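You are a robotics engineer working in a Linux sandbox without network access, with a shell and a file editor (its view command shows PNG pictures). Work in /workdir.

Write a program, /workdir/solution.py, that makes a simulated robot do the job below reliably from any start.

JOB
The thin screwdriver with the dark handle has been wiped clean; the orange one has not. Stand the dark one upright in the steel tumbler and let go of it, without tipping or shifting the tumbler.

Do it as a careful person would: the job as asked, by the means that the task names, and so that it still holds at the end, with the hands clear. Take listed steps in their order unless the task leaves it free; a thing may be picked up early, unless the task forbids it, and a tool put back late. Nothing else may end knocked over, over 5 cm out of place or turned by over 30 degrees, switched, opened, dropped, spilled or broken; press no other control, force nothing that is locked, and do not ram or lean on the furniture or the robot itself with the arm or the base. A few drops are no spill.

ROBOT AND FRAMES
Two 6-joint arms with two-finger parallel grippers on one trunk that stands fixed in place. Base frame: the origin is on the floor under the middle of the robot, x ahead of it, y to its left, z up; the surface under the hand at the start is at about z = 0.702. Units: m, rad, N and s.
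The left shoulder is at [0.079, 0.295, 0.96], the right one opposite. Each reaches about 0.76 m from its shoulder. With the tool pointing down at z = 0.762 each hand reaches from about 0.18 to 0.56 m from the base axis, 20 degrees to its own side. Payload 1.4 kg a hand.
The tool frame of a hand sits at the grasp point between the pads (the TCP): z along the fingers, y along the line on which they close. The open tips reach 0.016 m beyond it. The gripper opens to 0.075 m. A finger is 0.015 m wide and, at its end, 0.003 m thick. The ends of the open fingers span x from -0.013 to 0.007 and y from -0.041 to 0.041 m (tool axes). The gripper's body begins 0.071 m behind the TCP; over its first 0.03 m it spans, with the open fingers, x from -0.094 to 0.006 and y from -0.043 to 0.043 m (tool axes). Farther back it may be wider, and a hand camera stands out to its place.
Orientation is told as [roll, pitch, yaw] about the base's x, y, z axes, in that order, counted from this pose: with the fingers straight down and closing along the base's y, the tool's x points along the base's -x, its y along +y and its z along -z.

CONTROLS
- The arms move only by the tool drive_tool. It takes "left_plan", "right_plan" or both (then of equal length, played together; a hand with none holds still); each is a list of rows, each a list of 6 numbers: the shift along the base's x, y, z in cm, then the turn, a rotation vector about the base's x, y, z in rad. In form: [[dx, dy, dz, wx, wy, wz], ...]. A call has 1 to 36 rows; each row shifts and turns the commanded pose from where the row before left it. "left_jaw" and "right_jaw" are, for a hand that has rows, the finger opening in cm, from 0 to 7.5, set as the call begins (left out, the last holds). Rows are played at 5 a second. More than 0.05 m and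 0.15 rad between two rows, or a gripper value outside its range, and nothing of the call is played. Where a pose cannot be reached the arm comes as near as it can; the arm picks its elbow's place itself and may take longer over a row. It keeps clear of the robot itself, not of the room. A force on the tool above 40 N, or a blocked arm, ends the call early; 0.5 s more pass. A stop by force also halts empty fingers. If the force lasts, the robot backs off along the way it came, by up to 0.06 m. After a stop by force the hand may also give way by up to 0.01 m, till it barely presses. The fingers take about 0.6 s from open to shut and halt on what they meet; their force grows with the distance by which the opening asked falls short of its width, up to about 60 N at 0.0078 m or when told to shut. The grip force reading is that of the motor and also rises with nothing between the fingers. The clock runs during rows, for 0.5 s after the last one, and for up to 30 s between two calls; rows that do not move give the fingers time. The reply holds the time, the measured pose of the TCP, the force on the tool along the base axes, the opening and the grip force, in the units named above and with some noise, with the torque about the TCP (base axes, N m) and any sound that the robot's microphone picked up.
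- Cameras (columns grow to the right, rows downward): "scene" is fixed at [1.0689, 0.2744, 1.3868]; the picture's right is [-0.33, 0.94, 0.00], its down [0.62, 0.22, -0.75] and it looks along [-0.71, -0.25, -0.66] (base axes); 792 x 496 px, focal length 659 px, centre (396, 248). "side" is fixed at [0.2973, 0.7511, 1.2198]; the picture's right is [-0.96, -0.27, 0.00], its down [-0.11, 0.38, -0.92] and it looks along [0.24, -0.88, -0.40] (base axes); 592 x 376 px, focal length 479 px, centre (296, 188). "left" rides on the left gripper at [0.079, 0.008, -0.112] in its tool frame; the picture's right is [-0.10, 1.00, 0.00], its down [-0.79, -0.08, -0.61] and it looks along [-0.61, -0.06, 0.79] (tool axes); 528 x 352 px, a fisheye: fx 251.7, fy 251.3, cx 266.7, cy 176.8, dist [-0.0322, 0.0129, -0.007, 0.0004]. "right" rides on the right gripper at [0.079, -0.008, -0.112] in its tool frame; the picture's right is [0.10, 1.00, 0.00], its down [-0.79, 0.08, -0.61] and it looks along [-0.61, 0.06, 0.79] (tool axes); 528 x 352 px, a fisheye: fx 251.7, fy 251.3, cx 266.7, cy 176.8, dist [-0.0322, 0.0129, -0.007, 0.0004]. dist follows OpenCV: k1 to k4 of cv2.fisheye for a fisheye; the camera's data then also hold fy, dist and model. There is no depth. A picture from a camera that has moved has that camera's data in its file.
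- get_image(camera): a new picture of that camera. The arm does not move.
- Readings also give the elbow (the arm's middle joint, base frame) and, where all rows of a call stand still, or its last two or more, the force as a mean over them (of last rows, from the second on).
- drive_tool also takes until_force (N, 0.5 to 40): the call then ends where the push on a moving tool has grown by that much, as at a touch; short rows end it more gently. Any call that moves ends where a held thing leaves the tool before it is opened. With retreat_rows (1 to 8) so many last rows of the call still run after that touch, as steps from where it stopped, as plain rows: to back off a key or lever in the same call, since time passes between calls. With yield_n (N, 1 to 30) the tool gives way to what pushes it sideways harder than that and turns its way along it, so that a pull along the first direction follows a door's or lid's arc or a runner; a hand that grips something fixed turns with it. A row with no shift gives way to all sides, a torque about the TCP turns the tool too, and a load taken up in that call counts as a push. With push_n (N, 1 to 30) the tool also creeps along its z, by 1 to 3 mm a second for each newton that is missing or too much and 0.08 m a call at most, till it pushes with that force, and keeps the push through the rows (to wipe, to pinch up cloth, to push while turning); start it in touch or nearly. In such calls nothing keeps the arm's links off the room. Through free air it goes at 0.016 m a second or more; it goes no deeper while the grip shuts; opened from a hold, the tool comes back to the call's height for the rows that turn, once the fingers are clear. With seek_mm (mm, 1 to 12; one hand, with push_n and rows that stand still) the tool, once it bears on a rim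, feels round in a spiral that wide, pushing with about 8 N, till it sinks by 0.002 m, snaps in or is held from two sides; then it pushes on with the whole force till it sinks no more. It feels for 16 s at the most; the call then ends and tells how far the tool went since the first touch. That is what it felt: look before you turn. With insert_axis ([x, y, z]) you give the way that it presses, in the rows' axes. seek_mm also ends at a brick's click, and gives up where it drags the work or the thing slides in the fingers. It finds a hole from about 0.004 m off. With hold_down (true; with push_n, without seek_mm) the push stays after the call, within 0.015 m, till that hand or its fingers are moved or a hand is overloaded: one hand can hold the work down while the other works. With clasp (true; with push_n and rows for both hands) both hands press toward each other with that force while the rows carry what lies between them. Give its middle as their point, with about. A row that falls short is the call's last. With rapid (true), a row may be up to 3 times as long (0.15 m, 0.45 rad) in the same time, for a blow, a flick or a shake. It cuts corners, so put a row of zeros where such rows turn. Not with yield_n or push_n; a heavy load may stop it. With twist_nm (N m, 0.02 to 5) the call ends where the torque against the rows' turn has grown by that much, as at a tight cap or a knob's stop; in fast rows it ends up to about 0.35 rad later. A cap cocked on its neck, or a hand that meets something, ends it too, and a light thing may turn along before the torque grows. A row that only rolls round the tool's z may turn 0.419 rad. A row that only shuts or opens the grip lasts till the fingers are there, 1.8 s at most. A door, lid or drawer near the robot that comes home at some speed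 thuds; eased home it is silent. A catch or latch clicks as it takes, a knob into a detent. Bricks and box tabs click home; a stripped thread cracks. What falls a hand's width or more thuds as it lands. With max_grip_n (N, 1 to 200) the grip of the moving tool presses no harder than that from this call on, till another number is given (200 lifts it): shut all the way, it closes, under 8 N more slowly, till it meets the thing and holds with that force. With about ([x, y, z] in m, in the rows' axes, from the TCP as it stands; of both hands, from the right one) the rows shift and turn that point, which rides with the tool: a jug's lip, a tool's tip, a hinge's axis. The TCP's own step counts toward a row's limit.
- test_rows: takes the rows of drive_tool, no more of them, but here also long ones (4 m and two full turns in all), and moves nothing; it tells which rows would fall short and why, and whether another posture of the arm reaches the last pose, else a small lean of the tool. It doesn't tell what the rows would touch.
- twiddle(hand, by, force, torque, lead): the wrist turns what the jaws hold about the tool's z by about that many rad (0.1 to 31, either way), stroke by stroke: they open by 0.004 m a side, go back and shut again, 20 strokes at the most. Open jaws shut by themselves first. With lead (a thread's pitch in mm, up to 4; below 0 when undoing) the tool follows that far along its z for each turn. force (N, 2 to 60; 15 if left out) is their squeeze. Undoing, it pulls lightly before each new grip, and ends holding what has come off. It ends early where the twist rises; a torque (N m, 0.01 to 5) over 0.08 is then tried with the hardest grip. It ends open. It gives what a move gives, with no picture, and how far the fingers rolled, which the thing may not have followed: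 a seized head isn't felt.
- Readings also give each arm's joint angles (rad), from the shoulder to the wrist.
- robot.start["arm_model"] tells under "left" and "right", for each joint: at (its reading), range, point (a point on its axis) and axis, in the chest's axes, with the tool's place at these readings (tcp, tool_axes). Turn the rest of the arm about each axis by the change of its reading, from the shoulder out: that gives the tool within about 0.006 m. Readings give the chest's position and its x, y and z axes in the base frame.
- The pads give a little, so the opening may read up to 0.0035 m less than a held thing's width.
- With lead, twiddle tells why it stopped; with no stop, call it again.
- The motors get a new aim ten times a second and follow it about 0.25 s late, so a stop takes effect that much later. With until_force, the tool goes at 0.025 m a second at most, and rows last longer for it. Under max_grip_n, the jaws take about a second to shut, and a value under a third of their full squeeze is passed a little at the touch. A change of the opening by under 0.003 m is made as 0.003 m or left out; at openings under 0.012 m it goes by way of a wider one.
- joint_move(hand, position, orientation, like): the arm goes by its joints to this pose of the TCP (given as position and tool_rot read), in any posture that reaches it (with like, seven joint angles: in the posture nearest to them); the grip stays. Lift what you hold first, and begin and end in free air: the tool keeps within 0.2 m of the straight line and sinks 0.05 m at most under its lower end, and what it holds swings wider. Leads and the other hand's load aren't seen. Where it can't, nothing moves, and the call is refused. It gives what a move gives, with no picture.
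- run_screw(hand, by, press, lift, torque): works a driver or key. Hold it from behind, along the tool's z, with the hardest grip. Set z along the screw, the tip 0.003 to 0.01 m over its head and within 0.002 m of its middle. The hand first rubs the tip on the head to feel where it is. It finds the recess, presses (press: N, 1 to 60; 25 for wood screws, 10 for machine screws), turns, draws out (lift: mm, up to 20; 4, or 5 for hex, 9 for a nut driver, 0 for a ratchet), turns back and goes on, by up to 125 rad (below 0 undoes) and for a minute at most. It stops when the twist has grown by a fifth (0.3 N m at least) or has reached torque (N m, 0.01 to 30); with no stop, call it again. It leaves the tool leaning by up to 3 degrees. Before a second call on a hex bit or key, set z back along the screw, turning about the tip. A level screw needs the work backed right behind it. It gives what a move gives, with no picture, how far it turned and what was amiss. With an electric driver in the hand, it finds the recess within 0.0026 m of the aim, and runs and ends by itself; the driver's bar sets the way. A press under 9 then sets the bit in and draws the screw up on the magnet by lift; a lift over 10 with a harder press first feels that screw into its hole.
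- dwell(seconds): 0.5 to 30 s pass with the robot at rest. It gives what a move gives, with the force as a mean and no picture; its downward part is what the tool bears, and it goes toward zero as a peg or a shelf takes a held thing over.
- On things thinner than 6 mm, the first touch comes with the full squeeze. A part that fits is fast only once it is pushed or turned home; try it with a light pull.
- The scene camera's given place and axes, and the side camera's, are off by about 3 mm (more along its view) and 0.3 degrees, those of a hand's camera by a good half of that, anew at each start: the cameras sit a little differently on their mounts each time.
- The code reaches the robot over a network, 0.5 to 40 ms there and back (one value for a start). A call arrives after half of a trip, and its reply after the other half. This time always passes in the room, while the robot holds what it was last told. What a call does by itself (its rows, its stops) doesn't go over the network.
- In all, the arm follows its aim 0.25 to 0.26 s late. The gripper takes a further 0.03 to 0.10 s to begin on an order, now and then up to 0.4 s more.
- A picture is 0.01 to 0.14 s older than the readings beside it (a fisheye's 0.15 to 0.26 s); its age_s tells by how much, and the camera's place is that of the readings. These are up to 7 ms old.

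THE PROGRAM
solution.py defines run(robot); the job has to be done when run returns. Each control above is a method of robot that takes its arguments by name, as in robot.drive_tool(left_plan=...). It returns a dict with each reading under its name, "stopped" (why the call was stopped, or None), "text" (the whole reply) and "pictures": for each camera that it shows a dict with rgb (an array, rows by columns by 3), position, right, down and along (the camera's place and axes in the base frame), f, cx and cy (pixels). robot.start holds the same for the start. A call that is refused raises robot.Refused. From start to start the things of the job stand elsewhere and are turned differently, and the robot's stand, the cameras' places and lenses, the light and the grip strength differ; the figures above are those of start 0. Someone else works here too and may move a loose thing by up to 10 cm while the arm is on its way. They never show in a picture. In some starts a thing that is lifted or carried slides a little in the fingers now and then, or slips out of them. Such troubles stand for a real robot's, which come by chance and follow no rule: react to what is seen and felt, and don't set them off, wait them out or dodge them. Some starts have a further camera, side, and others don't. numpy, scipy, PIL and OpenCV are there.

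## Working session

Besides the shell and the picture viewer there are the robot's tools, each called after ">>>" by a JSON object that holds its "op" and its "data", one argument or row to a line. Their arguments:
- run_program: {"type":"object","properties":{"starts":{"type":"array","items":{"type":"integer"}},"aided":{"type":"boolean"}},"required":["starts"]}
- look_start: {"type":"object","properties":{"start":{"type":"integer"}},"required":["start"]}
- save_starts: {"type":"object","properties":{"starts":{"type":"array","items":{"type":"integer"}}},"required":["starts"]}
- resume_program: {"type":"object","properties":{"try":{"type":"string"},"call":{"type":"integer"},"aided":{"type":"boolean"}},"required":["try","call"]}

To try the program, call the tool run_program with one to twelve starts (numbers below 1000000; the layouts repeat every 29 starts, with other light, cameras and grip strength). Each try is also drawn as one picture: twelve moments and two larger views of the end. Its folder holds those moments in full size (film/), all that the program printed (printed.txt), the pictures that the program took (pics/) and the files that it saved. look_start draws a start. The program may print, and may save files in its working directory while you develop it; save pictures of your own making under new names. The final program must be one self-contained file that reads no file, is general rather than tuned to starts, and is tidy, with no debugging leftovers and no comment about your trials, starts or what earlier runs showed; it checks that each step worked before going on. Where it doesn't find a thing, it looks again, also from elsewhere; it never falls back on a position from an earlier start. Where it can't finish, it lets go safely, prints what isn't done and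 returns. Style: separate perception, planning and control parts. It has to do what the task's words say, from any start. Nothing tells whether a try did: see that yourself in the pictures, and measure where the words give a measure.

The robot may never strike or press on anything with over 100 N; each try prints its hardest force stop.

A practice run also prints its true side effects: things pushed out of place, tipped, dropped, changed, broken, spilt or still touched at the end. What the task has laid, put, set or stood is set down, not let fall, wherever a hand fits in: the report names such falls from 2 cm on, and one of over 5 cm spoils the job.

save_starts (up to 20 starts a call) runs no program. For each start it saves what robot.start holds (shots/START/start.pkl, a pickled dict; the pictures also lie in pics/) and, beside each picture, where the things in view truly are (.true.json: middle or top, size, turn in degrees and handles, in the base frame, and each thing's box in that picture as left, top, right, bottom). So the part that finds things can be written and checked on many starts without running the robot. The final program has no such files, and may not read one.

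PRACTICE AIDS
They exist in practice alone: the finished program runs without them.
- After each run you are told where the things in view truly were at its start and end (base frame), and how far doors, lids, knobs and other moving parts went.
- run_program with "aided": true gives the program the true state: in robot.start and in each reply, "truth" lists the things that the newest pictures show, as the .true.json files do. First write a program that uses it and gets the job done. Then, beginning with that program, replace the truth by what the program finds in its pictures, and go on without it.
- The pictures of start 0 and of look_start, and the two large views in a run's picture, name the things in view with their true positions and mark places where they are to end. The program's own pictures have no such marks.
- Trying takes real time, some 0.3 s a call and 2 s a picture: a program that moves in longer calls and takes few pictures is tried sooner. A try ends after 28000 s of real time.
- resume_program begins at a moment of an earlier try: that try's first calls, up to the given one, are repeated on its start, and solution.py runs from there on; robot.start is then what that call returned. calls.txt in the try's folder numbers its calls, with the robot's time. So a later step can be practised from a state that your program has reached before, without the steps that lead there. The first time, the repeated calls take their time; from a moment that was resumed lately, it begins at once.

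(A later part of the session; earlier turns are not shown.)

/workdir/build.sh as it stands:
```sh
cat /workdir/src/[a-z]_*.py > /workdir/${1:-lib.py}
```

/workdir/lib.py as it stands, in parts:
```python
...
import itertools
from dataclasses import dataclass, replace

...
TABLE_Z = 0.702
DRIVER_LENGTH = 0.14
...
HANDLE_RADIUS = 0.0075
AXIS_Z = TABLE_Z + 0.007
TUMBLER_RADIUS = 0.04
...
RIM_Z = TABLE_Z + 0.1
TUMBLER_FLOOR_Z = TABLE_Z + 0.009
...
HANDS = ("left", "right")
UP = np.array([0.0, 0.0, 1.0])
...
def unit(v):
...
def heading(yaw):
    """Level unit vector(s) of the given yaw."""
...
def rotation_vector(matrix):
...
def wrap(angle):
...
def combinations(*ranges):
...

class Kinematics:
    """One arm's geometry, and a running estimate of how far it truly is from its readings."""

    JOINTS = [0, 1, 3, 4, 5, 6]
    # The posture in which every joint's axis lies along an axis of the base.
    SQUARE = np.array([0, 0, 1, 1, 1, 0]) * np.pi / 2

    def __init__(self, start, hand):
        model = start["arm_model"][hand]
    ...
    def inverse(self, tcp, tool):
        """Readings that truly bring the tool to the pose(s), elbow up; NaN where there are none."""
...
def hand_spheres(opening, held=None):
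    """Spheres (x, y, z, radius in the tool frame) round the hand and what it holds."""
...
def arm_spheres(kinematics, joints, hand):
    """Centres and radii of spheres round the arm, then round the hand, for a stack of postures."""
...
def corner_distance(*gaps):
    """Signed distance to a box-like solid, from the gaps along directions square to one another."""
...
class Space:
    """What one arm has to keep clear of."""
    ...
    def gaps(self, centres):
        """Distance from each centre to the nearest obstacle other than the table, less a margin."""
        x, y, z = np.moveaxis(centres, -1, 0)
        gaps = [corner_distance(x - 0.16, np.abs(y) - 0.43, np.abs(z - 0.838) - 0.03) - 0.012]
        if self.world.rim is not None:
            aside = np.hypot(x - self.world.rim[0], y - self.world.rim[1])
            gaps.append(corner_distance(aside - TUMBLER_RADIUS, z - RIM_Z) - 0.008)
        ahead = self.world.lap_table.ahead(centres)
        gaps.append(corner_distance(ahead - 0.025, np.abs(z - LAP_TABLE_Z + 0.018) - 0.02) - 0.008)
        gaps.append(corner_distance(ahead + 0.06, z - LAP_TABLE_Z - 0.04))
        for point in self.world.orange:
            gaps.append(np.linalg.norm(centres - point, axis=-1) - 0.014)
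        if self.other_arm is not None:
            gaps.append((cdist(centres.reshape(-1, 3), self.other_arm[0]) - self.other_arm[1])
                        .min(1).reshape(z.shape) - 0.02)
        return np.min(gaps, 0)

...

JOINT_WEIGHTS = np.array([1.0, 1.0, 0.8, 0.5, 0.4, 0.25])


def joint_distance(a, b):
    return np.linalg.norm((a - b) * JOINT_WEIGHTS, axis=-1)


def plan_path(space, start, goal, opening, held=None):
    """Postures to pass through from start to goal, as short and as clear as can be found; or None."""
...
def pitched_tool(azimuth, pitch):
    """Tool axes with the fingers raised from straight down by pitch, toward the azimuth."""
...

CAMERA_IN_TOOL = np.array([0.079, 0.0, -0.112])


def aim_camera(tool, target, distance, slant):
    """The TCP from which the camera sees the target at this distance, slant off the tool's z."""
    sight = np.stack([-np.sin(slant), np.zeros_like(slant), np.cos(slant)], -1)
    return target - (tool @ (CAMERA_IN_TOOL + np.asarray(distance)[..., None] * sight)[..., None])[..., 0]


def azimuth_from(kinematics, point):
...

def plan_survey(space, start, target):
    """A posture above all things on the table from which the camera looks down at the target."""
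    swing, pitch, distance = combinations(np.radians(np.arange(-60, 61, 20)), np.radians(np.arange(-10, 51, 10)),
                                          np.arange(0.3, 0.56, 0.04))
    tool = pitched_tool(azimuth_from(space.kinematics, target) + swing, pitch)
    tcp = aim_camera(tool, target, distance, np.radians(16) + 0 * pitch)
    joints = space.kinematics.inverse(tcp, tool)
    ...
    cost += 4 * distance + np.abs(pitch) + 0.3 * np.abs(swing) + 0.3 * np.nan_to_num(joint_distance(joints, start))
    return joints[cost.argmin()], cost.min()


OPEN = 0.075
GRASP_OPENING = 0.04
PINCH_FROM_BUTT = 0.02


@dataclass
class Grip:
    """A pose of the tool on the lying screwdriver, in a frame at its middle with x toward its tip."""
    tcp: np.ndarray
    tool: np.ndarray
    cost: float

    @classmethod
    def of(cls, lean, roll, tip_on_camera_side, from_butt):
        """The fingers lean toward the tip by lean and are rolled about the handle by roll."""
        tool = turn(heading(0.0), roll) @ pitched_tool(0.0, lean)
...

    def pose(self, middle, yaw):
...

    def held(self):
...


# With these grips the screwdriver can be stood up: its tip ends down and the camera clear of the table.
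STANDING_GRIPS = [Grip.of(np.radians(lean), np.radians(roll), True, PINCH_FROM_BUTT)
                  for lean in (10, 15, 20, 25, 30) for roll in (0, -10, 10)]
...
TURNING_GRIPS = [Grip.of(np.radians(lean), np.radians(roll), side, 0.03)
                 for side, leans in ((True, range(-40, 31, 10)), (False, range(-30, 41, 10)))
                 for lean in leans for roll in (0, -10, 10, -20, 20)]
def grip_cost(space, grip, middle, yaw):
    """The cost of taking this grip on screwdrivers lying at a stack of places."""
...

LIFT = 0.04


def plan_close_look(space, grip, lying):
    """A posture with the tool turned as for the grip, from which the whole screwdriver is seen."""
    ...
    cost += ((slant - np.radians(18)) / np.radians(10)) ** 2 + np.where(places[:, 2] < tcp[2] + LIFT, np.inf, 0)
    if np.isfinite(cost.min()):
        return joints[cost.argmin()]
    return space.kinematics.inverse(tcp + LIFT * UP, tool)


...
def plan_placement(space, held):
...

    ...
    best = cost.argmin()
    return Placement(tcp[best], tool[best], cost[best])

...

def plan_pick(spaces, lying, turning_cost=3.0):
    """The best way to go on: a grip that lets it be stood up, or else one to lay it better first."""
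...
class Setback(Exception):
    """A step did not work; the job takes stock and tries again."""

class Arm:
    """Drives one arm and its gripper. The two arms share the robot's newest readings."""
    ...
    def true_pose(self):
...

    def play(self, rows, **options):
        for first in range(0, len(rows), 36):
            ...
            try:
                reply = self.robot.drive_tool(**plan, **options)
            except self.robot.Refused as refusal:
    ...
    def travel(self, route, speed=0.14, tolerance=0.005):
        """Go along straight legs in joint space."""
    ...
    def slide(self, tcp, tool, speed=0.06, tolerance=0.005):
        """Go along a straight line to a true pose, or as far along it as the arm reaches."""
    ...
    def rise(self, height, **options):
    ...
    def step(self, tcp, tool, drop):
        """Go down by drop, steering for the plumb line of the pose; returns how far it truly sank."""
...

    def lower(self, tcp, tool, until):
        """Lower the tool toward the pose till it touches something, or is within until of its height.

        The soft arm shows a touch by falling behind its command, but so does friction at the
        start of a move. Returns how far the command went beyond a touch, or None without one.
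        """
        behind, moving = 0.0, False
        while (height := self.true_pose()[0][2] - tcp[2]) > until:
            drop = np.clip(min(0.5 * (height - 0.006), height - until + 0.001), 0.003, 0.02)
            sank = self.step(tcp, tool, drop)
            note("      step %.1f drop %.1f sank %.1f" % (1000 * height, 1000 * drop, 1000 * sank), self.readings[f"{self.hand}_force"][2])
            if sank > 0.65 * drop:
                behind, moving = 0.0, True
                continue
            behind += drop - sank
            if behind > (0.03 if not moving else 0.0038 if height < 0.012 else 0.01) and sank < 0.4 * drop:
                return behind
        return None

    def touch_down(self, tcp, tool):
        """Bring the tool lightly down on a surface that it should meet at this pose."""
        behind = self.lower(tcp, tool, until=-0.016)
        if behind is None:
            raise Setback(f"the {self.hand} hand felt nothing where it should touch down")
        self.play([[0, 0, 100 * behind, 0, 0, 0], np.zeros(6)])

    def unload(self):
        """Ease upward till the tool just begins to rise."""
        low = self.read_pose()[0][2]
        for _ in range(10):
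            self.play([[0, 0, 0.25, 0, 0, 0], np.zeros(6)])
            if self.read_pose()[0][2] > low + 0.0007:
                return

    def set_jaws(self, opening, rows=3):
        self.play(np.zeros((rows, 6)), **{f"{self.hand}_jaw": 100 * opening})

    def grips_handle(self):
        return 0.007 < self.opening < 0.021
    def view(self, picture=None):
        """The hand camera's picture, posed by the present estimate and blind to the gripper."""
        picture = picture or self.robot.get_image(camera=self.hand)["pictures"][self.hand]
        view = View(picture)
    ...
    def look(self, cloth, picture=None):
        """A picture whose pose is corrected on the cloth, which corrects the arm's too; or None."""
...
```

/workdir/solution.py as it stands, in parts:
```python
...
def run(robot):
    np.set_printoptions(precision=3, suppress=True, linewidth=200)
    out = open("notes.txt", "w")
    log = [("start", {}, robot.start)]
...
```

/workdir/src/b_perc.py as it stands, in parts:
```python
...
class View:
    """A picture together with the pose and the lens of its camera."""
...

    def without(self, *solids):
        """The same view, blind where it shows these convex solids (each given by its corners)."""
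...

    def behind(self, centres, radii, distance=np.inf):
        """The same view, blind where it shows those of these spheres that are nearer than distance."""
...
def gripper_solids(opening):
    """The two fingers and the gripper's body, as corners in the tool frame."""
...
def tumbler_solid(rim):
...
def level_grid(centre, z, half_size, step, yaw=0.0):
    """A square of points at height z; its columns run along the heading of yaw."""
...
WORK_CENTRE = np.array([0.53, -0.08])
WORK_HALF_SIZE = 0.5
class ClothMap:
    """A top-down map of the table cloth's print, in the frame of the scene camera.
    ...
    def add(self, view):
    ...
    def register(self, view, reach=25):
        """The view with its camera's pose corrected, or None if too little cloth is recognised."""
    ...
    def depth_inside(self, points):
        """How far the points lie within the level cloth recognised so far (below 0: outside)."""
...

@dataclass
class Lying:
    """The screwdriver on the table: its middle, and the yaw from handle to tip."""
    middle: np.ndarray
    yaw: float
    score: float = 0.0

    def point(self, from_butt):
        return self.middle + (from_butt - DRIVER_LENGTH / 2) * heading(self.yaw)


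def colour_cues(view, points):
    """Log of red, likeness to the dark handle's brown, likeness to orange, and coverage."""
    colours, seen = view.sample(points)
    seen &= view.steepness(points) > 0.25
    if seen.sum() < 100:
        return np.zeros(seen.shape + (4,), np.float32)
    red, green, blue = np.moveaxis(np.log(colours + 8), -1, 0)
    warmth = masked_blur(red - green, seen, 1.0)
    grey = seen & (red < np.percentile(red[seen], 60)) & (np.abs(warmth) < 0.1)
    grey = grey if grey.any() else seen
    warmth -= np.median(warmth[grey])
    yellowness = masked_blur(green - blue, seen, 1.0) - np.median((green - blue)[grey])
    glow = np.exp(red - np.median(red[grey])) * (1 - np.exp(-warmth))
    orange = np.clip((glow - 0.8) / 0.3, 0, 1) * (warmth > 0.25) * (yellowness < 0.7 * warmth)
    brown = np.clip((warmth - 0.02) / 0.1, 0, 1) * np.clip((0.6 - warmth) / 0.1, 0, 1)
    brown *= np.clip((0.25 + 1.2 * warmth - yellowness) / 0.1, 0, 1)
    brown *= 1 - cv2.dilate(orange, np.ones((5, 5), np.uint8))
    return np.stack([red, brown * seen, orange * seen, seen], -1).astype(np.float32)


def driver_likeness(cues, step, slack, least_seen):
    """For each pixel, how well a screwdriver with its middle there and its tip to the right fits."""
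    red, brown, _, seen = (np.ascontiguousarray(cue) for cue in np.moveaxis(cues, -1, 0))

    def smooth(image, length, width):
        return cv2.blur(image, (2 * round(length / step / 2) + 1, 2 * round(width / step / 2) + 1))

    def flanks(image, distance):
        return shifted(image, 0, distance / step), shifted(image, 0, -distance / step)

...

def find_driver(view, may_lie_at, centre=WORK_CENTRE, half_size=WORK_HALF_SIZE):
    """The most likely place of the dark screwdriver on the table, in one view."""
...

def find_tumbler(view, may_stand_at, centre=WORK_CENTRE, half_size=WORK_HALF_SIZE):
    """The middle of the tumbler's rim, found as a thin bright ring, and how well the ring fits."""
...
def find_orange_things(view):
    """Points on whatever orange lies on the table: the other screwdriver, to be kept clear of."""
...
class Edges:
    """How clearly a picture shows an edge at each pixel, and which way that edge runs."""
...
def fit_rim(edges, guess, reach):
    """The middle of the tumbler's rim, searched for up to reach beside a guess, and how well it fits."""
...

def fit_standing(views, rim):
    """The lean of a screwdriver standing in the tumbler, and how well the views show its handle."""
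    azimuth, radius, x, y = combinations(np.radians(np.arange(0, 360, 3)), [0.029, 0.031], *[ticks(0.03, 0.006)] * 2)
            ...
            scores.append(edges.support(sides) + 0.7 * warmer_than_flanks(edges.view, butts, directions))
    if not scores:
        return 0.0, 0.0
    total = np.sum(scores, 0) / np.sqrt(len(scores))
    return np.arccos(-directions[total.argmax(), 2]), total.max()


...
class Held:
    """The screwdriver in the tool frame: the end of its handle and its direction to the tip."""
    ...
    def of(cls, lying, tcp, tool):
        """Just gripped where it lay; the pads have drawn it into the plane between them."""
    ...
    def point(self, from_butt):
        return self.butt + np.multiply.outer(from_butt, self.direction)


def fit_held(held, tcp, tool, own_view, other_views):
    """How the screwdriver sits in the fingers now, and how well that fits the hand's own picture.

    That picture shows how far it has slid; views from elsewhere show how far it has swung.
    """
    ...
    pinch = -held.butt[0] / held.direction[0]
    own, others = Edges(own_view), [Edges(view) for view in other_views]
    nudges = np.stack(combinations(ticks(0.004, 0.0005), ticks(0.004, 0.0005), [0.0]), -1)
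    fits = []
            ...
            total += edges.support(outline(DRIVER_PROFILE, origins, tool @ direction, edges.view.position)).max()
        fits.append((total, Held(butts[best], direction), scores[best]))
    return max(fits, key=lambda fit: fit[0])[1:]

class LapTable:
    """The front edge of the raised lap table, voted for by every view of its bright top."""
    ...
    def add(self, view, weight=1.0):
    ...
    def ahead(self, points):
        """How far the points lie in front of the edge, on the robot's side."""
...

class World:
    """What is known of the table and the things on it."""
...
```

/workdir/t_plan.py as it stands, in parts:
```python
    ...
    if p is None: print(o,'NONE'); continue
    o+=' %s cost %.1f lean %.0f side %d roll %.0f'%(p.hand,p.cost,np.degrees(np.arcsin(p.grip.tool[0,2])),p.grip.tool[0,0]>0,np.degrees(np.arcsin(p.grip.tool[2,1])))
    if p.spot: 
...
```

```bash
cd /workdir && cp -r src src_v1 && python - <<'E'
c=open('src/c_plan.py').read()
def sub(a,b,n=1):
    global c
    assert c.count(a)>=1,a
    c=c.replace(a,b)
sub('''class Kinematics:''','''OPEN = 0.075
GRASP_OPENING = 0.04
RELEASE_OPENING = 0.06
LIFT = 0.04
HOVER = RIM_Z - TUMBLER_FLOOR_Z + 0.03
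RELEASE_LEAN = np.radians(9.5)
TIP_OFFSET = 0.011
CAMERA_IN_TOOL = np.array([0.079, 0.0, -0.112])
JOINT_WEIGHTS = np.array([1.0, 1.0, 0.8, 0.5, 0.4, 0.25])


class Kinematics:''')
sub('''JOINT_WEIGHTS = np.array([1.0, 1.0, 0.8, 0.5, 0.4, 0.25])


def joint_distance''','def joint_distance')
sub('''CAMERA_IN_TOOL = np.array([0.079, 0.0, -0.112])


def aim_camera''','def aim_camera')
sub('''OPEN = 0.075
GRASP_OPENING = 0.04
PINCH_FROM_BUTT = 0.02


''','')
sub('True, PINCH_FROM_BUTT)','True, 0.02)')
sub('''LIFT = 0.04


def plan_close_look''','def plan_close_look')
sub('''            gaps.append(corner_distance(aside - TUMBLER_RADIUS, z - RIM_Z) - 0.008)
''','''            gaps.append(corner_distance(aside - TUMBLER_RADIUS, z - RIM_Z) - 0.008)
            if self.world.tumbler_may_be_filled:
                gaps.append(corner_distance(aside - TUMBLER_RADIUS - 0.015, z - TUMBLER_FLOOR_Z - DRIVER_LENGTH))
''')
sub('''    return joints[cost.argmin()], cost.min()
''','''    return cheapest(joints, cost)
''')
sub('''def plan_survey(''','''def cheapest(postures, costs):
    return postures[costs.argmin()] if np.isfinite(costs.min()) else None


def plan_survey(''')
sub('''    if np.isfinite(cost.min()):
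        return joints[cost.argmin()]
    return space.kinematics.inverse(tcp + LIFT * UP, tool)
''','''    return cheapest(joints, cost) if np.isfinite(cost.min()) else space.kinematics.inverse(tcp + LIFT * UP, tool)
''')
i=c.index('@dataclass\nclass Placement')
c=c[:i]+'''@dataclass
class Placement:
    """The tool's pose with the tip on the tumbler's floor."""
    tcp: np.ndarray
    tool: np.ndarray
    cost: float


def plan_placement(space, held):
    """Stand the tip a little off the tumbler's middle, the handle leaning that way on one finger.

    The opening finger then lowers the handle on to the rim; a free fall would kick the tip away.
    """
    swing, side = combinations(np.radians(np.arange(-50, 51, 10)), np.radians([-110, 110]))
    azimuth = azimuth_from(space.kinematics, space.world.rim) + swing
    toward_rim = heading(azimuth + side)
    tool = pitched_tool(azimuth, np.pi / 2 - held.lean)
    wanted = unit(-UP - np.tan(RELEASE_LEAN) * toward_rim)
    tool = Rotation.from_rotvec(np.cross(tool @ held.direction, wanted)).as_matrix() @ tool
    tcp = np.r_[space.world.rim[:2], TUMBLER_FLOOR_Z] + TIP_OFFSET * toward_rim - tool @ held.point(DRIVER_LENGTH)
    hand = hand_spheres(RELEASE_OPENING)
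    behind_fingers = hand[:, 2] < -0.04
    space = replace(space, world=replace(space.world, tumbler_may_be_filled=False))
    low = space.cost(space.kinematics.inverse(tcp, tool), hand[behind_fingers])
    high = space.cost(space.kinematics.inverse(tcp + HOVER * UP, tool), hand)
    cost = np.maximum(low, high) + swing ** 2 + min(((held.lean - np.radians(22)) / np.radians(15)) ** 2, 2)
    fingers = np.vstack(gripper_solids(RELEASE_OPENING)[:2])
    cost[tcp[:, 2] + (tool[:, 2] @ fingers.T).min(1) < RIM_Z + 0.003] = np.inf
    best = cost.argmin()
    return Placement(tcp[best], tool[best], cost[best])


def plan_tumbler_look(space, start, azimuth, held=None):
    """A posture facing about this azimuth from which the camera sees the rim, and cloth round it."""
    swing, pitch, distance, slant = combinations(np.radians([0, -15, 15, -30, 30]), np.radians(np.arange(15, 61, 5)),
                                                 np.arange(0.2, 0.41, 0.025), np.radians([10, 14, 18, 22, 26]))
    tool = pitched_tool(azimuth + swing, pitch)
    tcp = aim_camera(tool, space.world.rim, distance, slant)
    joints = space.kinematics.inverse(tcp, tool)
    hand = hand_spheres(RELEASE_OPENING if held is None else 2 * HANDLE_RADIUS, held)
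    cost = space.cost(joints, hand) + 8 * distance + 2 * np.abs(swing)
    cost += ((pitch - np.radians(42)) / np.radians(15)) ** 2 + ((pitch + slant - np.radians(55)) / np.radians(15)) ** 2
    cost += 40 * np.maximum(RIM_Z + 0.02 - (tcp[:, 2:] + tool[:, 2] @ hand[:, :3].T).min(1), 0)
    return cheapest(joints, cost + 0.1 * np.nan_to_num(joint_distance(joints, start)))


@dataclass
class Pick:
    """Which hand takes the screwdriver and how, and whether only to lay it down in a better way."""
    hand: str
    grip: Grip
    cost: float
    to_turn: bool = False


def standing_picks(spaces):
    """The hands and grips that can stand the screwdriver in the tumbler, with the cost of that."""
    picks = [Pick(hand, grip, plan_placement(space, grip.held()).cost)
             for hand, space in spaces.items() for grip in STANDING_GRIPS]
    return [pick for pick in picks if np.isfinite(pick.cost)]


def resting_places(spaces, near):
    """Places and directions in which the screwdriver may be laid, with the cost of going on from each."""
    space = replace(spaces[HANDS[0]], other_arm=None)
    grid = level_grid(WORK_CENTRE, AXIS_Z, 0.4, 0.04).reshape(-1, 3)
    grid = grid[space.world.cloth.depth_inside(grid) > 0.03]
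    index, yaws = combinations(np.arange(len(grid)), np.radians(np.arange(0, 360, 15)))
    along = grid[index, None] + np.linspace(-0.07, 0.07, 5)[:, None] * heading(yaws)[:, None]
    room = np.minimum(space.gaps(along), space.world.cloth.depth_inside(along)).min(1)
    room = np.minimum(room, space.world.lap_table.ahead(along).min(1) - 0.05)
    middles, yaws, room = grid[index][room > 0.015], yaws[room > 0.015], room[room > 0.015]
    onward = np.full(len(middles), 20.0)
    for pick in standing_picks(spaces):
        if pick.grip.cost == 0:
            onward = np.minimum(onward, pick.cost + grip_cost(spaces[pick.hand], pick.grip, middles, yaws))
    onward += 2 * (np.maximum(0.06 - room, 0) / 0.045) ** 2
    return middles, yaws, onward + 3 * np.linalg.norm(middles - near.middle, axis=1) + 0.2 * np.abs(wrap(yaws - near.yaw))


def plan_lay_down(spaces, pick, near):
    """Where the hand had best lay down the screwdriver that it holds, or None."""
    middles, yaws, onward = resting_places(spaces, near)
    costs = onward + grip_cost(spaces[pick.hand], pick.grip, middles, yaws)
    return Lying(middles[costs.argmin()], yaws[costs.argmin()]) if np.isfinite(costs).any() else None


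def cost_here(spaces, pick, lying):
    return grip_cost(spaces[pick.hand], pick.grip, lying.middle[None], np.array([lying.yaw]))[0]


def plan_pick(spaces, lying, turning_cost):
    """The best way to go on: a grip that lets it be stood up, or else one to lay it better first; or None."""
    standing = standing_picks(spaces)
    if not standing:
        return None
    best = min((replace(pick, cost=pick.cost + cost_here(spaces, pick, lying)) for pick in standing),
               key=lambda pick: pick.cost)
    if best.cost > turning_cost + min(pick.cost for pick in standing):
        middles, yaws, onward = resting_places(spaces, lying)
        turning = [Pick(hand, grip, 2 * (1 + grip.tool[2, 2]), True) for hand in spaces for grip in TURNING_GRIPS]
        turning = [replace(pick, cost=pick.cost + cost_here(spaces, pick, lying)) for pick in turning]
        for pick in sorted(turning, key=lambda pick: pick.cost)[:14]:
            rest = np.min(onward + grip_cost(spaces[pick.hand], pick.grip, middles, yaws), initial=np.inf)
            if pick.cost + turning_cost + rest < best.cost:
                best = replace(pick, cost=pick.cost + turning_cost + rest)
    return best if np.isfinite(best.cost) else None


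def plan_park(space, start, eyes):
    """A posture out to the arm's own side, high above the table and out of the fixed cameras' way."""
    side = np.sign(space.kinematics.points[0, 1])
    azimuth, radius, z = combinations(side * np.radians([20, 35, 50]), [0.2, 0.25], [1.03, 1.08, 1.13])
    tcp = space.kinematics.points[0] * [1, 1, 0] + radius[:, None] * heading(azimuth) + z[:, None] * UP
    joints = space.kinematics.inverse(tcp, pitched_tool(azimuth, np.radians(15)))
    cost = space.cost(joints, hand_spheres(OPEN)) + np.abs(side * azimuth - np.radians(35))
    centres, radii = arm_spheres(space.kinematics, np.nan_to_num(joints), hand_spheres(OPEN))
    target = np.r_[WORK_CENTRE, RIM_Z] if space.world.rim is None else space.world.rim
    for eye in eyes:
        aside = np.linalg.norm(np.cross(centres - eye, unit(target - eye)), axis=-1) - radii
        cost += 8 * np.clip(0.05 - aside.min(1), 0, 0.08)
    return cheapest(joints, cost + 0.1 * np.nan_to_num(joint_distance(joints, start)))


'''
open('src/c_plan.py','w').write(c)

p=open('src/b_perc.py').read()
i=p.index('class World:')
p=p[:i]+'''@dataclass
class World:
    """What is known of the table and the things on it, in the frame of the cloth's map."""
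    cloth: ClothMap
    lap_table: LapTable
    orange: np.ndarray
    rim: np.ndarray = None
    tumbler_may_be_filled: bool = False

    DRIVER_THRESHOLD = 0.5
    TUMBLER_THRESHOLD = 0.4

    @classmethod
    def seen_in(cls, scene_view):
        world = cls(ClothMap(scene_view), LapTable(), np.zeros((0, 3)))
        world.lap_table.add(scene_view, weight=2.0)
        return world

    def extend_maps(self, view):
        self.cloth.add(view)
        self.lap_table.add(view)

    def on_table(self, points, leeway):
        return (self.cloth.depth_inside(points) > -leeway) & (self.lap_table.ahead(points) > -0.05)

    def hide_tumbler(self, view):
        return view if self.rim is None else view.without(tumbler_solid(self.rim))

    def spot_tumbler(self, views, centre=WORK_CENTRE, half_size=WORK_HALF_SIZE):
        """The middle of the tumbler's rim by the view that shows it best, or None."""
        fits = [find_tumbler(view, lambda points: self.on_table(points, 0.15), centre, half_size) for view in views]
        rim, score = max(fits, key=lambda fit: fit[1])
        return rim if score > self.TUMBLER_THRESHOLD else None

    def follow_tumbler(self, views):
        """Whether these views show that the tumbler has been moved; if so, note its new place."""
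        rim = self.spot_tumbler(views, self.rim, 0.18)
        moved = rim is not None and np.linalg.norm(rim - self.rim) > 0.02
        if moved:
            self.rim = rim
        return moved

    def spot_driver(self, views, centre=WORK_CENTRE, half_size=WORK_HALF_SIZE):
        """The dark screwdriver as it lies in the view that shows it best, or None."""
        fits = [find_driver(self.hide_tumbler(view), lambda points: self.on_table(points, 0.1), centre, half_size)
                for view in views]
        lying = max(fits, key=lambda fit: fit.score)
        return lying if lying.score > self.DRIVER_THRESHOLD else None

    def follow_orange(self, views):
        """Update the orange screwdriver's place, keeping the old one where no view shows it."""
        points = np.vstack([find_orange_things(self.hide_tumbler(view)) for view in views])
        points = points[self.on_table(points, 0.15)]
        if len(points):
            self.orange = points


'''
p=p.replace('''    def point(self, from_butt):
        return self.middle + (from_butt - DRIVER_LENGTH / 2) * heading(self.yaw)
''','''    def point(self, from_butt):
        return self.middle + (from_butt - DRIVER_LENGTH / 2) * heading(self.yaw)

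    def distance(self, other):
        """How far apart the two lie at their ends."""
        return max(np.linalg.norm(self.point(end) - other.point(end)) for end in (0, DRIVER_LENGTH))
''')
open('src/b_perc.py','w').write(p)

d=open('src/d_ctrl.py').read()
i=d.index('    def lower('); j=d.index('    def unload')
d=d[:i]+'''    def lower(self, tcp, tool, until):
        """Lower the tool toward the pose till it touches something, or is within until of its height.

        The soft arm shows a touch by falling behind its command, but so does friction, most of all
        at the start of a move. Returns whether it touched; it then presses no more than lightly.
        """
        behind, moving = 0.0, False
        while (height := self.true_pose()[0][2] - tcp[2]) > until:
            drop = np.clip(min(0.5 * (height - 0.006), height - until + 0.001), 0.003, 0.02)
            sank = self.step(tcp, tool, drop)
            if sank > (0.65 if moving else 0.8) * drop:
                behind, moving = 0.0, True
                continue
            behind += drop - sank
            if sank < 0.4 * drop and behind > (np.clip(0.003 + 0.6 * height, 0.0045, 0.016) if moving else 0.03):
                self.play([[0, 0, 100 * behind, 0, 0, 0], np.zeros(6)])
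                return True
        return False

    def touch_down(self, tcp, tool):
        """Bring the tool lightly down on a surface that it should meet at this pose."""
        if not self.lower(tcp, tool, until=-0.016):
            raise Setback(f"the {self.hand} hand felt nothing where it should touch down")
        if self.true_pose()[0][2] > tcp[2] + 0.012:
            raise Setback(f"the {self.hand} hand met something on its way down")

    @contextmanager
    def dipping(self, extra=0.0):
        """Whatever happens down there, come straight back up to the present height afterwards."""
        height = self.true_pose()[0][2] + extra
        try:
            yield
        finally:
            self.rise(height - self.true_pose()[0][2])

'''+d[j:]
d=d.replace('''    def grips_handle(self):''','''    def open_gently(self, opening):
        """Open by small steps, so that what leans on a finger follows it instead of falling."""
        for stage in self.opening + 0.004 * np.array([1, 2, 3, 4, 5, 6, 8]):
            self.set_jaws(min(stage, opening), 1)
        self.set_jaws(opening, 1)

    def grips_handle(self):''')
open('src/d_ctrl.py','w').write(d)
h=open('src/a_head.py').read()
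h=h.replace('from dataclasses','from contextlib import contextmanager\nfrom dataclasses')
open('src/a_head.py','w').write(h)
E
cat > src/e_job.py <<'E'
class Rig:
    """Both arms and all cameras: moves that keep clear of things, and pictures posed on the map."""

    def __init__(self, robot):
        self.robot = robot
        readings, pictures = dict(robot.start), robot.start["pictures"]
        self.arms = {hand: Arm(robot, hand, readings) for hand in HANDS}
        self.parked = set()
        self.fixed = {"scene": View(pictures["scene"])}
        self.world = World.seen_in(self.fixed["scene"])
        views = [arm.look(self.world.cloth, pictures[hand]) for hand, arm in self.arms.items()]
        views = [view for view in views if view is not None]
        for view in views:
            self.world.extend_maps(view)
        side = self.world.cloth.register(View(pictures["side"])) if "side" in pictures else None
        if side is not None:
            self.fixed["side"] = side
            self.world.extend_maps(side)
        self.first_views = self.past_arms(self.fixed.values()) + views

    def other(self, arm):
        return self.arms[HANDS[1 - HANDS.index(arm.hand)]]

    def space(self, arm):
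        return Space(arm.kinematics, self.world, self.other(arm).spheres())

    def free_spaces(self):
        """Each hand's space once the other arm is out of its way."""
        return {hand: Space(arm.kinematics, self.world, None) for hand, arm in self.arms.items()}

    def go(self, arm, goal, held=None, **options):
        """Take the arm to a posture along a clear way."""
        route = None
        if goal is not None and np.isfinite(goal).all():
            route = plan_path(self.space(arm), arm.joints, goal, arm.opening, held)
        if route is None:
            raise Setback(f"there is no clear way for the {arm.hand} arm")
        self.parked.discard(arm.hand)
        arm.travel(route, **options)

    def park(self, arm):
        if arm.hand not in self.parked:
            eyes = [view.position for view in self.fixed.values()]
            self.go(arm, plan_park(self.space(arm), arm.joints, eyes), tolerance=0.02)
            self.parked.add(arm.hand)

    def take_arm(self, hand):
        """The arm of this hand, with the other one parked."""
        self.park(self.other(self.arms[hand]))
        return self.arms[hand]

    def hand_view(self, arm):
        return arm.look(self.world.cloth) or arm.view()

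    def fixed_views(self):
        return [view.showing(self.robot.get_image(camera=name)["pictures"][name]) for name, view in self.fixed.items()]

    def past_arms(self, views, point=None):
        """The views, blind where they show the arms; given a point, only where the arms may hide it."""
        centres, radii = map(np.concatenate, zip(*[arm.spheres() for arm in self.arms.values()]))
        if point is None:
            return [view.behind(centres, radii) for view in views]
        apart = np.linalg.norm(centres - point, axis=1) > 0.04
        return [view.behind(centres[apart], radii[apart], (point - view.position) @ view.axes[:, 2]) for view in views]

    def viewpoints(self):
        """Sets of views of the table: as things are, with the arms out of the way, and then from above."""
        if self.first_views:
            views, self.first_views = self.first_views, None
            yield views
        else:
            yield self.past_arms(self.fixed_views())
        for arm in self.arms.values():
            with suppress(Setback):
                self.park(arm)
        yield self.past_arms(self.fixed_views())
        for target in survey_targets(self.world):
            try:
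                arm = self.take_arm(HANDS[int(target[1] < 0)])
                self.go(arm, plan_survey(self.space(arm), arm.joints, target), tolerance=0.02)
            except Setback:
                continue
            view = arm.look(self.world.cloth)
            if view is not None:
                self.world.extend_maps(view)
            yield [view or arm.view()]


class Job:
    """The order of the steps, the checks between them, and what to do when one fails."""

    STEPS = 30
    SETBACKS = 8

    def __init__(self, robot):
        self.rig = Rig(robot)
        self.world = self.rig.world
        self.lying = None
        self.pick = None
        self.held = None
        self.times_turned = 0

    @property
    def arm(self):
        return self.rig.arms[self.pick.hand]

    def do(self):
        setbacks = []
        for _ in range(self.STEPS):
            try:
                if self.advance():
                    print("Done: the dark screwdriver stands in the tumbler.")
                    return
            except Setback as setback:
                print(f"Setback: {setback}.")
                setbacks.append(setback)
                if len(setbacks) == self.SETBACKS or isinstance(setback, NotFound):
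                    break
        self.give_up()

    def advance(self):
        """Take the step that the state of things calls for; True once the job is seen to be done."""
        if self.held is not None:
            self.check_grip()
            if self.pick.to_turn or not self.stand_in_tumbler():
                self.lay_down()
        elif self.lying is not None:
            self.pick_up()
        elif self.world.tumbler_may_be_filled and self.seen_standing():
            return True
        else:
            self.locate()
        return False

    def give_up(self):
        for _ in range(2):
            if self.held is not None and self.arm.grips_handle():
                with suppress(Setback):
                    self.lay_down()
        if self.held is not None and self.arm.grips_handle():
            print("Not done: the dark screwdriver is still in the hand, as it could not be set down safely.")
            return
        for arm in self.rig.arms.values():
            with suppress(Setback):
                self.rig.park(arm)
        print("Not done: the dark screwdriver is not seen standing in the tumbler.")

    def locate(self):
        """Find the tumbler and the lying screwdriver, looking from elsewhere till both are seen."""
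        rim = lying = None
        for views in self.rig.viewpoints():
            rim = self.world.spot_tumbler(views) if rim is None else rim
            self.world.rim = self.world.rim if rim is None else rim
            self.world.follow_orange(views)
            lying = lying or self.world.spot_driver(views)
            if rim is not None and lying is not None:
                self.lying = lying
                self.world.tumbler_may_be_filled = False
                return
        raise NotFound(f"the {'tumbler' if rim is None else 'dark screwdriver'} is not to be seen on the table")

    def follow_things(self, views):
        """Keep up with what may have been moved; True if the tumbler has been."""
        moved = self.world.follow_tumbler(views)
        self.world.follow_orange(views)
        return moved

    def look_at_driver(self, half_size, costliest):
        """Find the screwdriver again from close by, and check that the chosen grip still suits it."""
        expected, self.lying = self.lying, None
        view = self.rig.hand_view(self.arm)
        self.follow_things(self.rig.past_arms(self.rig.fixed_views()) + [view])
        self.lying = self.world.spot_driver([view], expected.middle, half_size)
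        if self.lying is None:
            raise Setback("the screwdriver is no longer where it lay")
        if cost_here(self.rig.free_spaces(), self.pick, self.lying) > costliest:
            raise Setback("the chosen grip no longer suits the way things lie")
        return self.lying.distance(expected)

    def pick_up(self):
        spaces = self.rig.free_spaces()
        pick = plan_pick(spaces, self.lying, turning_cost=3.0 * (1 + self.times_turned))
        if pick is None:
            self.lying = None
            raise Setback("no hand can take the screwdriver where it lies")
        self.pick = pick
        costliest = cost_here(spaces, pick, self.lying) + 3
        arm = self.rig.take_arm(pick.hand)
        arm.set_jaws(OPEN, 1)
        self.rig.go(arm, plan_close_look(self.rig.space(arm), pick.grip, self.lying))
        self.look_at_driver(0.22, costliest)
        arm.set_jaws(GRASP_OPENING, 1)
        for _ in range(3):
            tcp, tool = pick.grip.pose(self.lying.middle, self.lying.yaw)
            self.rig.go(arm, arm.kinematics.inverse(tcp + 0.03 * UP, tool), speed=0.08, tolerance=0.003)
            if self.look_at_driver(0.13, costliest) < 0.012:
                break
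        with arm.dipping(extra=LIFT - 0.03):
            arm.touch_down(*pick.grip.pose(self.lying.middle, self.lying.yaw))
            arm.look(self.world.cloth)
            self.close_on_handle()

    def close_on_handle(self):
        lying, self.lying = self.lying, None
        self.arm.set_jaws(0, 5)
        if not self.arm.grips_handle():
            self.arm.set_jaws(GRASP_OPENING)
            raise Setback("the fingers did not close on the handle")
        self.held = Held.of(lying, *self.arm.true_pose())

    def check_grip(self):
        if not self.arm.grips_handle():
            self.held = None
            self.arm.set_jaws(GRASP_OPENING)
            raise Setback("the screwdriver has slipped out of the fingers")

    def look_at_hold(self, view):
        """See how the screwdriver sits in the fingers and where things stand; True if either has changed."""
        self.check_grip()
        fixed = self.rig.fixed_views()
        moved = self.follow_things(self.rig.past_arms(fixed))
        tcp, tool = self.arm.true_pose()
        before = self.held.point(DRIVER_LENGTH)
        self.held = fit_held(self.held, tcp, tool, view, self.rig.past_arms(fixed, tcp))
        return moved or np.linalg.norm(self.held.point(DRIVER_LENGTH) - before) > 0.008

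    def lay_down(self):
        """Set the screwdriver down on a free part of the table, from where it can best be stood up."""
        arm, grip = self.arm, self.pick.grip
        self.follow_things(self.rig.past_arms(self.rig.fixed_views()))
        spot = plan_lay_down(self.rig.free_spaces(), self.pick, self.held.lying_below(*arm.true_pose()))
        if spot is None:
            raise Setback("there is no free place to lay the screwdriver down")
        tcp, tool = grip.pose(spot.middle, spot.yaw)
        droop = max(0.0, AXIS_Z - (tcp + tool @ self.held.point(DRIVER_LENGTH))[2])
        self.rig.go(arm, arm.kinematics.inverse(tcp + (LIFT + droop) * UP, tool), self.held, speed=0.1)
        self.check_grip()
        view = self.rig.hand_view(arm)
        self.follow_things(self.rig.past_arms(self.rig.fixed_views()) + [view])
        if not np.isfinite(cost_here(self.rig.free_spaces(), self.pick, spot)):
            raise Setback("the place for the screwdriver is no longer free")
        with arm.dipping():
            arm.touch_down(tcp, tool)
            arm.open_gently(GRASP_OPENING)
            self.held, self.lying = None, spot
        self.times_turned += 1

    def stand_in_tumbler(self):
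        """Carry the screwdriver over and stand it in the tumbler; False if this hold does not allow that."""
        arm = self.arm
        self.look_at_hold(self.rig.hand_view(arm))
        placement = plan_placement(self.rig.space(arm), self.held)
        if not np.isfinite(placement.cost):
            return False
        view = self.look_at_tumbler(placement.azimuth)
        self.look_at_hold(view)
        for _ in range(3):
            placement = plan_placement(self.rig.space(arm), self.held)
            if not np.isfinite(placement.cost):
                return False
            self.world.tumbler_may_be_filled = False
            try:
                self.rig.go(arm, arm.kinematics.inverse(placement.tcp + HOVER * UP, placement.tool), self.held,
                            speed=0.08, tolerance=0.003)
                rim, tip = self.world.rim, self.held.point(DRIVER_LENGTH)
                changed = self.look_at_hold(arm.view())
            except Setback:
                self.world.tumbler_may_be_filled = not arm.grips_handle()
                raise
            if self.world.rim is not rim:
                raise Setback("the tumbler has been moved")
            if not changed:
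                break
        self.set_in(placement.tcp + placement.tool @ (tip - self.held.point(DRIVER_LENGTH)), placement.tool)
        return True

    def look_at_tumbler(self, azimuth):
        """Take the hand to where it sees the tumbler well, and fix the tumbler's place from there."""
        arm = self.arm
        for _ in range(3):
            self.rig.go(arm, plan_tumbler_look(self.rig.space(arm), arm.joints, azimuth, self.held), self.held, speed=0.1)
            view = self.rig.hand_view(arm)
            rim = self.world.spot_tumbler([view], self.world.rim, 0.18)
            if rim is None:
                rim = self.world.spot_tumbler(self.rig.past_arms(self.rig.fixed_views()))
                self.world.rim = self.world.rim if rim is None else rim
                azimuth += 0.4
                continue
            shift, self.world.rim = rim - self.world.rim, rim
            if np.linalg.norm(shift) < 0.04:
                return view
        raise Setback("the tumbler is not seen from close by")

    def set_in(self, tcp, tool):
        """Lower the tip to the tumbler's floor, steering by the picture of its rim, and let go."""
        arm, rim = self.arm, self.world.rim
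        try:
            with arm.dipping():
                if arm.lower(tcp, tool, until=0.03):
                    raise Setback("the screwdriver met something above the tumbler's floor")
                shift = self.sight_rim(rim, 0.03) - rim
                if np.linalg.norm(shift[:2]) > 0.006:
                    arm.slide(np.r_[(tcp + shift)[:2], arm.true_pose()[0][2]], tool, speed=0.03, tolerance=0.003)
                    shift = self.sight_rim(rim + shift, 0.012) - rim
                arm.touch_down(tcp + shift, tool)
                arm.unload()
                self.sight_rim(rim + shift, 0.012)
                self.check_grip()
                self.held = None
                arm.open_gently(RELEASE_OPENING)
        finally:
            self.world.tumbler_may_be_filled = self.held is None or not arm.grips_handle()

    def sight_rim(self, expected, reach):
        rim, score = fit_rim(Edges(self.arm.view()), expected, reach)
        if score < 0.24:
            raise Setback("the tumbler is not round the screwdriver")
        return rim

    def seen_standing(self):
        """Look into the tumbler, take the hand away, and tell whether the screwdriver stands there."""
        arm = self.arm
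        for swing in (0.0, 0.6):
            views = []
            with suppress(Setback):
                views.append(self.look_at_tumbler(azimuth_from(arm.kinematics, self.world.rim) + swing))
            self.rig.park(arm)
            views += self.rig.past_arms(self.rig.fixed_views())
            if stands_in_tumbler(views, self.world.rim):
                return True
        return False


def run(robot):
    Job(robot).do()
E
python - <<'E'
def edit(f,*pairs):
    s=open(f).read()
    for a,b in pairs:
        assert s.count(a)==1,(f,a,s.count(a))
        s=s.replace(a,b)
    open(f,'w').write(s)
edit('/workdir/src/a_head.py',('import contextmanager','import contextmanager, suppress'))
edit('/workdir/src/b_perc.py',
('''    def without(self, *solids):''','''    def showing(self, picture):
        """A newer picture from the same camera, which has not moved."""
        view = copy.copy(self)
        view.rgb = np.ascontiguousarray(picture["rgb"], dtype=np.uint8)
        return view

    def without(self, *solids):'''),
('''        return self.butt + np.multiply.outer(from_butt, self.direction)
''','''        return self.butt + np.multiply.outer(from_butt, self.direction)

    def lying_below(self, tcp, tool):
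        middle, direction = tcp + tool @ self.point(DRIVER_LENGTH / 2), tool @ self.direction
        return Lying(np.r_[middle[:2], AXIS_Z], np.arctan2(direction[1], direction[0]))
'''),
('''fingers now, and how well that fits the hand's own picture.

    That picture shows''','''fingers now.

    The hand's own picture shows'''),
('''    own, others = Edges(own_view), [Edges(view) for view in other_views]
''','''    own, others = Edges(own_view.unmasked()), [Edges(view) for view in other_views]
'''),
('''        fits.append((total, Held(butts[best], direction), scores[best]))
    return max(fits, key=lambda fit: fit[0])[1:]''','''        fits.append((total, Held(butts[best], direction)))
    return max(fits, key=lambda fit: fit[0])[1]'''),
('''    def behind(self,''','''    def unmasked(self):
        view = copy.copy(self)
        view.usable = np.ones_like(self.usable)
        return view

    def behind(self,'''),
('''def fit_standing(views, rim):
    """The lean of a screwdriver standing in the tumbler, and how well the views show its handle."""''',
'''def stands_in_tumbler(views, rim):
    """Whether the views agree on a handle that leans on the rim, with its tip on the tumbler's floor."""'''),
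('''    if not scores:
        return 0.0, 0.0
    total = np.sum(scores, 0) / np.sqrt(len(scores))
    return np.arccos(-directions[total.argmax(), 2]), total.max()
''','''    return bool(scores) and np.sum(scores, 0).max() / np.sqrt(len(scores)) > 0.8
'''))
edit('/workdir/src/c_plan.py',
('''    tool: np.ndarray
    cost: float


def plan_placement''','''    tool: np.ndarray
    azimuth: float
    cost: float


def plan_placement'''),
('Placement(tcp[best], tool[best], cost[best])','Placement(tcp[best], tool[best], azimuth[best], cost[best])'),
('''def plan_survey(''','''def survey_targets(world):
    """Points spread over as much of the table as the hands reach, the middle ones first."""
    targets = np.stack(combinations([0.33, 0.58], [-0.45, -0.15, 0.12, 0.4], [TABLE_Z]), -1)
    targets = targets[world.on_table(targets, 0.15)]
    return targets[np.argsort(np.linalg.norm(targets[:, :2] - WORK_CENTRE, axis=1))]


def plan_survey('''))
edit('/workdir/src/d_ctrl.py',
('''class Arm:''','''class NotFound(Setback):
    """A thing has been looked for from everywhere, in vain."""


class Arm:'''),
('''    def play(self,''','''    def spheres(self):
        centres, radii = arm_spheres(self.kinematics, self.joints[None], hand_spheres(self.opening))
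        return centres[0], radii

    def play(self,'''))
E
cat > devwrap.py <<'E'


import pickle as _pickle, traceback as _tb, builtins as _b, functools as _ft
DEV = {}
_run = run
def run(robot):
    np.set_printoptions(precision=3, suppress=True, linewidth=200)
    out = open("notes.txt", "w")
    log = [("start", {}, robot.start)]
    start = dict(robot.start)
    if DEV.get("noside"):
        start["pictures"] = {k: v for k, v in start["pictures"].items() if k != "side"}
    class Proxy:
        Refused = robot.Refused
        def __getattr__(self, name):
            def call(**kw):
                r = getattr(robot, name)(**kw)
                log.append((name, kw, r))
                if name == "drive_tool" and (r["stopped"] or "short" in r["text"] or "sound" in r["text"]):
                    _b.print("  #%d" % (len(log) - 1), [l for l in r["text"].split("\n") if not l.startswith(("left_", "right_", "chest"))], file=out)
                return r
            return call
    Proxy.start = start
    global note, print
    def note(*a):
        _b.print("#%d" % (len(log) - 1), *a, file=out); out.flush()
    def print(*a):
        note("PRINT", *a)
        if not str(a[0]).startswith("Done"): _b.print(*a)
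    G = globals(); undo = []; est = []
    def spy(owner, name, after=None, before=None):
        old = owner[name] if isinstance(owner, dict) else getattr(owner, name)
        @_ft.wraps(old)
        def new(*a, **k):
            if before: before(*a, **k)
            r = old(*a, **k)
            if after: after(r, *a, **k)
            return r
        put = (lambda v: owner.__setitem__(name, v)) if isinstance(owner, dict) else (lambda v: setattr(owner, name, v))
        put(new); undo.append(lambda: put(old))
    S = {}
    def look_after(v, self, *a, **k):
        after = self.true_pose(); b = S["pose"]
        note("   look", self.hand, "FAILED" if v is None else (np.round((after[0] - b[0]) * 1000, 1), np.round(np.degrees(rotation_vector(after[1] @ b[1].T)), 1)))
        est.append((len(log) - 1, self.hand, self.kinematics.error.copy(), None if v is None else (v.position, v.axes)))
    spy(Arm, "look", look_after, lambda self, *a, **k: S.update(pose=self.true_pose()))
    spy(Arm, "step", lambda r, self, tcp, tool, drop: note("      step h%.1f drop %.1f sank %.1f" % (1000 * (self.true_pose()[0][2] - tcp[2]), 1000 * drop, 1000 * r)))
    spy(Arm, "touch_down", lambda r, self, tcp, tool: (note("touch", np.round(1000 * (self.true_pose()[0] - tcp), 1)), S.update(goal=(tcp, tool))))
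    spy(Arm, "unload", lambda r, self: note("unloaded", np.round(1000 * (self.true_pose()[0] - S["goal"][0]), 1), "rose %.1f" % (1000 * (self.true_pose()[0][2] - S["z"]))), lambda self: S.update(z=self.true_pose()[0][2]))
    spy(G, "find_tumbler", lambda r, v, *a: note("   tumbler", r[0], "%.2f" % r[1], "hand" if v.fisheye else v.rgb.shape[1]))
    spy(G, "find_driver", lambda r, v, *a: note("   driver", r.middle, "%.1f %.2f" % (np.degrees(r.yaw), r.score), "hand" if v.fisheye else v.rgb.shape[1]))
    spy(World, "follow_orange", lambda r, self, v: note("   orange", self.orange[3::7, :2].tolist().__len__(), np.round(self.orange[3::7, :2], 3).tolist()))
    spy(G, "plan_pick", lambda r, *a, **k: note("pick", r and (r.hand, round(r.cost, 2), "lean %.0f" % np.degrees(np.arcsin(r.grip.tool[0, 2])), r.to_turn)))
    spy(G, "plan_lay_down", lambda r, *a, **k: note("spot", r))
    spy(G, "fit_held", lambda r, h, *a: note("held lean %.1f -> %.1f" % (np.degrees(h.lean), np.degrees(r.lean)), "pinch %.1f -> %.1f" % (-1000 * h.butt[0] / h.direction[0], -1000 * r.butt[0] / r.direction[0]), "y %.1f" % (1000 * r.butt[1])))
    def rim_after(r, e, guess, reach):
        extra = ""
        job = S.get("job")
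        if e.view.fisheye and job.held is not None:
            tcp, tool = job.arm.true_pose(); tip = tcp + tool @ job.held.point(DRIVER_LENGTH); d = tool @ job.held.direction
            at = tip + d * (r[0][2] - tip[2]) / d[2]
            extra = "tip %.1f z %.1f axis@rim %.1f" % (1000 * np.linalg.norm((tip - r[0])[:2]), 1000 * (tip[2] - r[0][2] + 0.091), 1000 * np.linalg.norm((at - r[0])[:2]))
        note("rim", np.round(1000 * (r[0] - guess), 1), "%.2f" % r[1], extra)
    spy(G, "fit_rim", rim_after)
    spy(G, "stands_in_tumbler", lambda r, *a: note("stands", r))
    spy(Job, "do", None, lambda self: S.update(job=self))
    for n in ("locate", "pick_up", "lay_down", "stand_in_tumbler", "set_in", "seen_standing", "give_up"):
        spy(Job, n, None, lambda *a, n=n, **k: note("==", n))
    spy(Job, "close_on_handle", lambda r, self: note("width", self.arm.opening))
    if "inject" in DEV: DEV["inject"](spy, S, note, G)
    try:
        _run(Proxy())
    except Exception:
        _b.print(_tb.format_exc()[-300:]); _b.print(_tb.format_exc(), file=out)
    finally:
        for u in undo[::-1]: u()
        out.close()
        _pickle.dump((log, est), open("log.pkl", "wb"))
E
cat > dev.sh <<'E'
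cd /workdir; sh build.sh; cat lib.py devwrap.py $@ > solution.py; python -c "import solution"
E
sh dev.sh && python -m pyflakes lib.py 2>/dev/null
```

```text
(no output)
```

>>> {"op": "run_program", "data": {
  "starts": [3001,3002],
  "aided": true
}}

```text
start 3001: the program ran to its end; ended at 178 s after 136 calls; force stops 0; side effects: none; picture: runs/013_start3001/film.png
truly, at the start (base frame, m): thin screwdriver middle [0.511, 0.068, 0.709], turned -175.0 degrees; steel tumbler middle [0.723, 0.038, 0.752], turned 117.0 degrees; short screwdriver middle [0.617, 0.207, 0.711], turned -135.0 degrees; large screwdriver middle [0.676, -0.372, 0.955], turned 51.0 degrees
truly, at the end (base frame, m): thin screwdriver middle [0.702, 0.026, 0.778], turned 25.0 degrees; steel tumbler middle [0.723, 0.038, 0.752], turned 117.0 degrees; large screwdriver middle [0.676, -0.372, 0.955], turned 51.0 degrees; folded quilt middle [0.195, -0.759, 0.797], its own corners [[-0.12, -0.725, 0.789], [-0.119, -0.727, 0.805], [0.226, -1.074, 0.801], [0.225, -1.074, 0.789]], 50% lying open; folded bedspread middle [0.193, -0.756, 0.769], turned -135.0 degrees; folded blanket middle [0.19, -0.742, 0.728], turned -135.0 degrees; tape roll middle [0.698, -0.513, 0.966], turned -135.0 degrees

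start 3002: the program ran to its end; ended at 122 s after 78 calls; force stops 0; side effects: none; picture: runs/013_start3002/film.png
truly, at the start (base frame, m): thin screwdriver middle [0.411, -0.27, 0.709], turned -164.0 degrees; steel tumbler middle [0.606, -0.06, 0.752], turned -10.0 degrees; short screwdriver middle [0.428, -0.053, 0.711], turned -135.0 degrees; large screwdriver middle [0.711, -0.407, 0.955], turned 51.0 degrees
truly, at the end (base frame, m): thin screwdriver middle [0.587, -0.044, 0.779], turned -40.0 degrees; steel tumbler middle [0.606, -0.06, 0.752], turned -10.0 degrees; folded quilt middle [0.23, -0.794, 0.797], its own corners [[-0.085, -0.76, 0.789], [-0.083, -0.763, 0.805], [0.261, -1.109, 0.801], [0.261, -1.109, 0.789]], 50% lying open; large screwdriver middle [0.711, -0.407, 0.955], turned 51.0 degrees; folded bedspread middle [0.229, -0.792, 0.769], turned -135.0 degrees; folded blanket middle [0.226, -0.777, 0.728], turned -135.0 degrees
```

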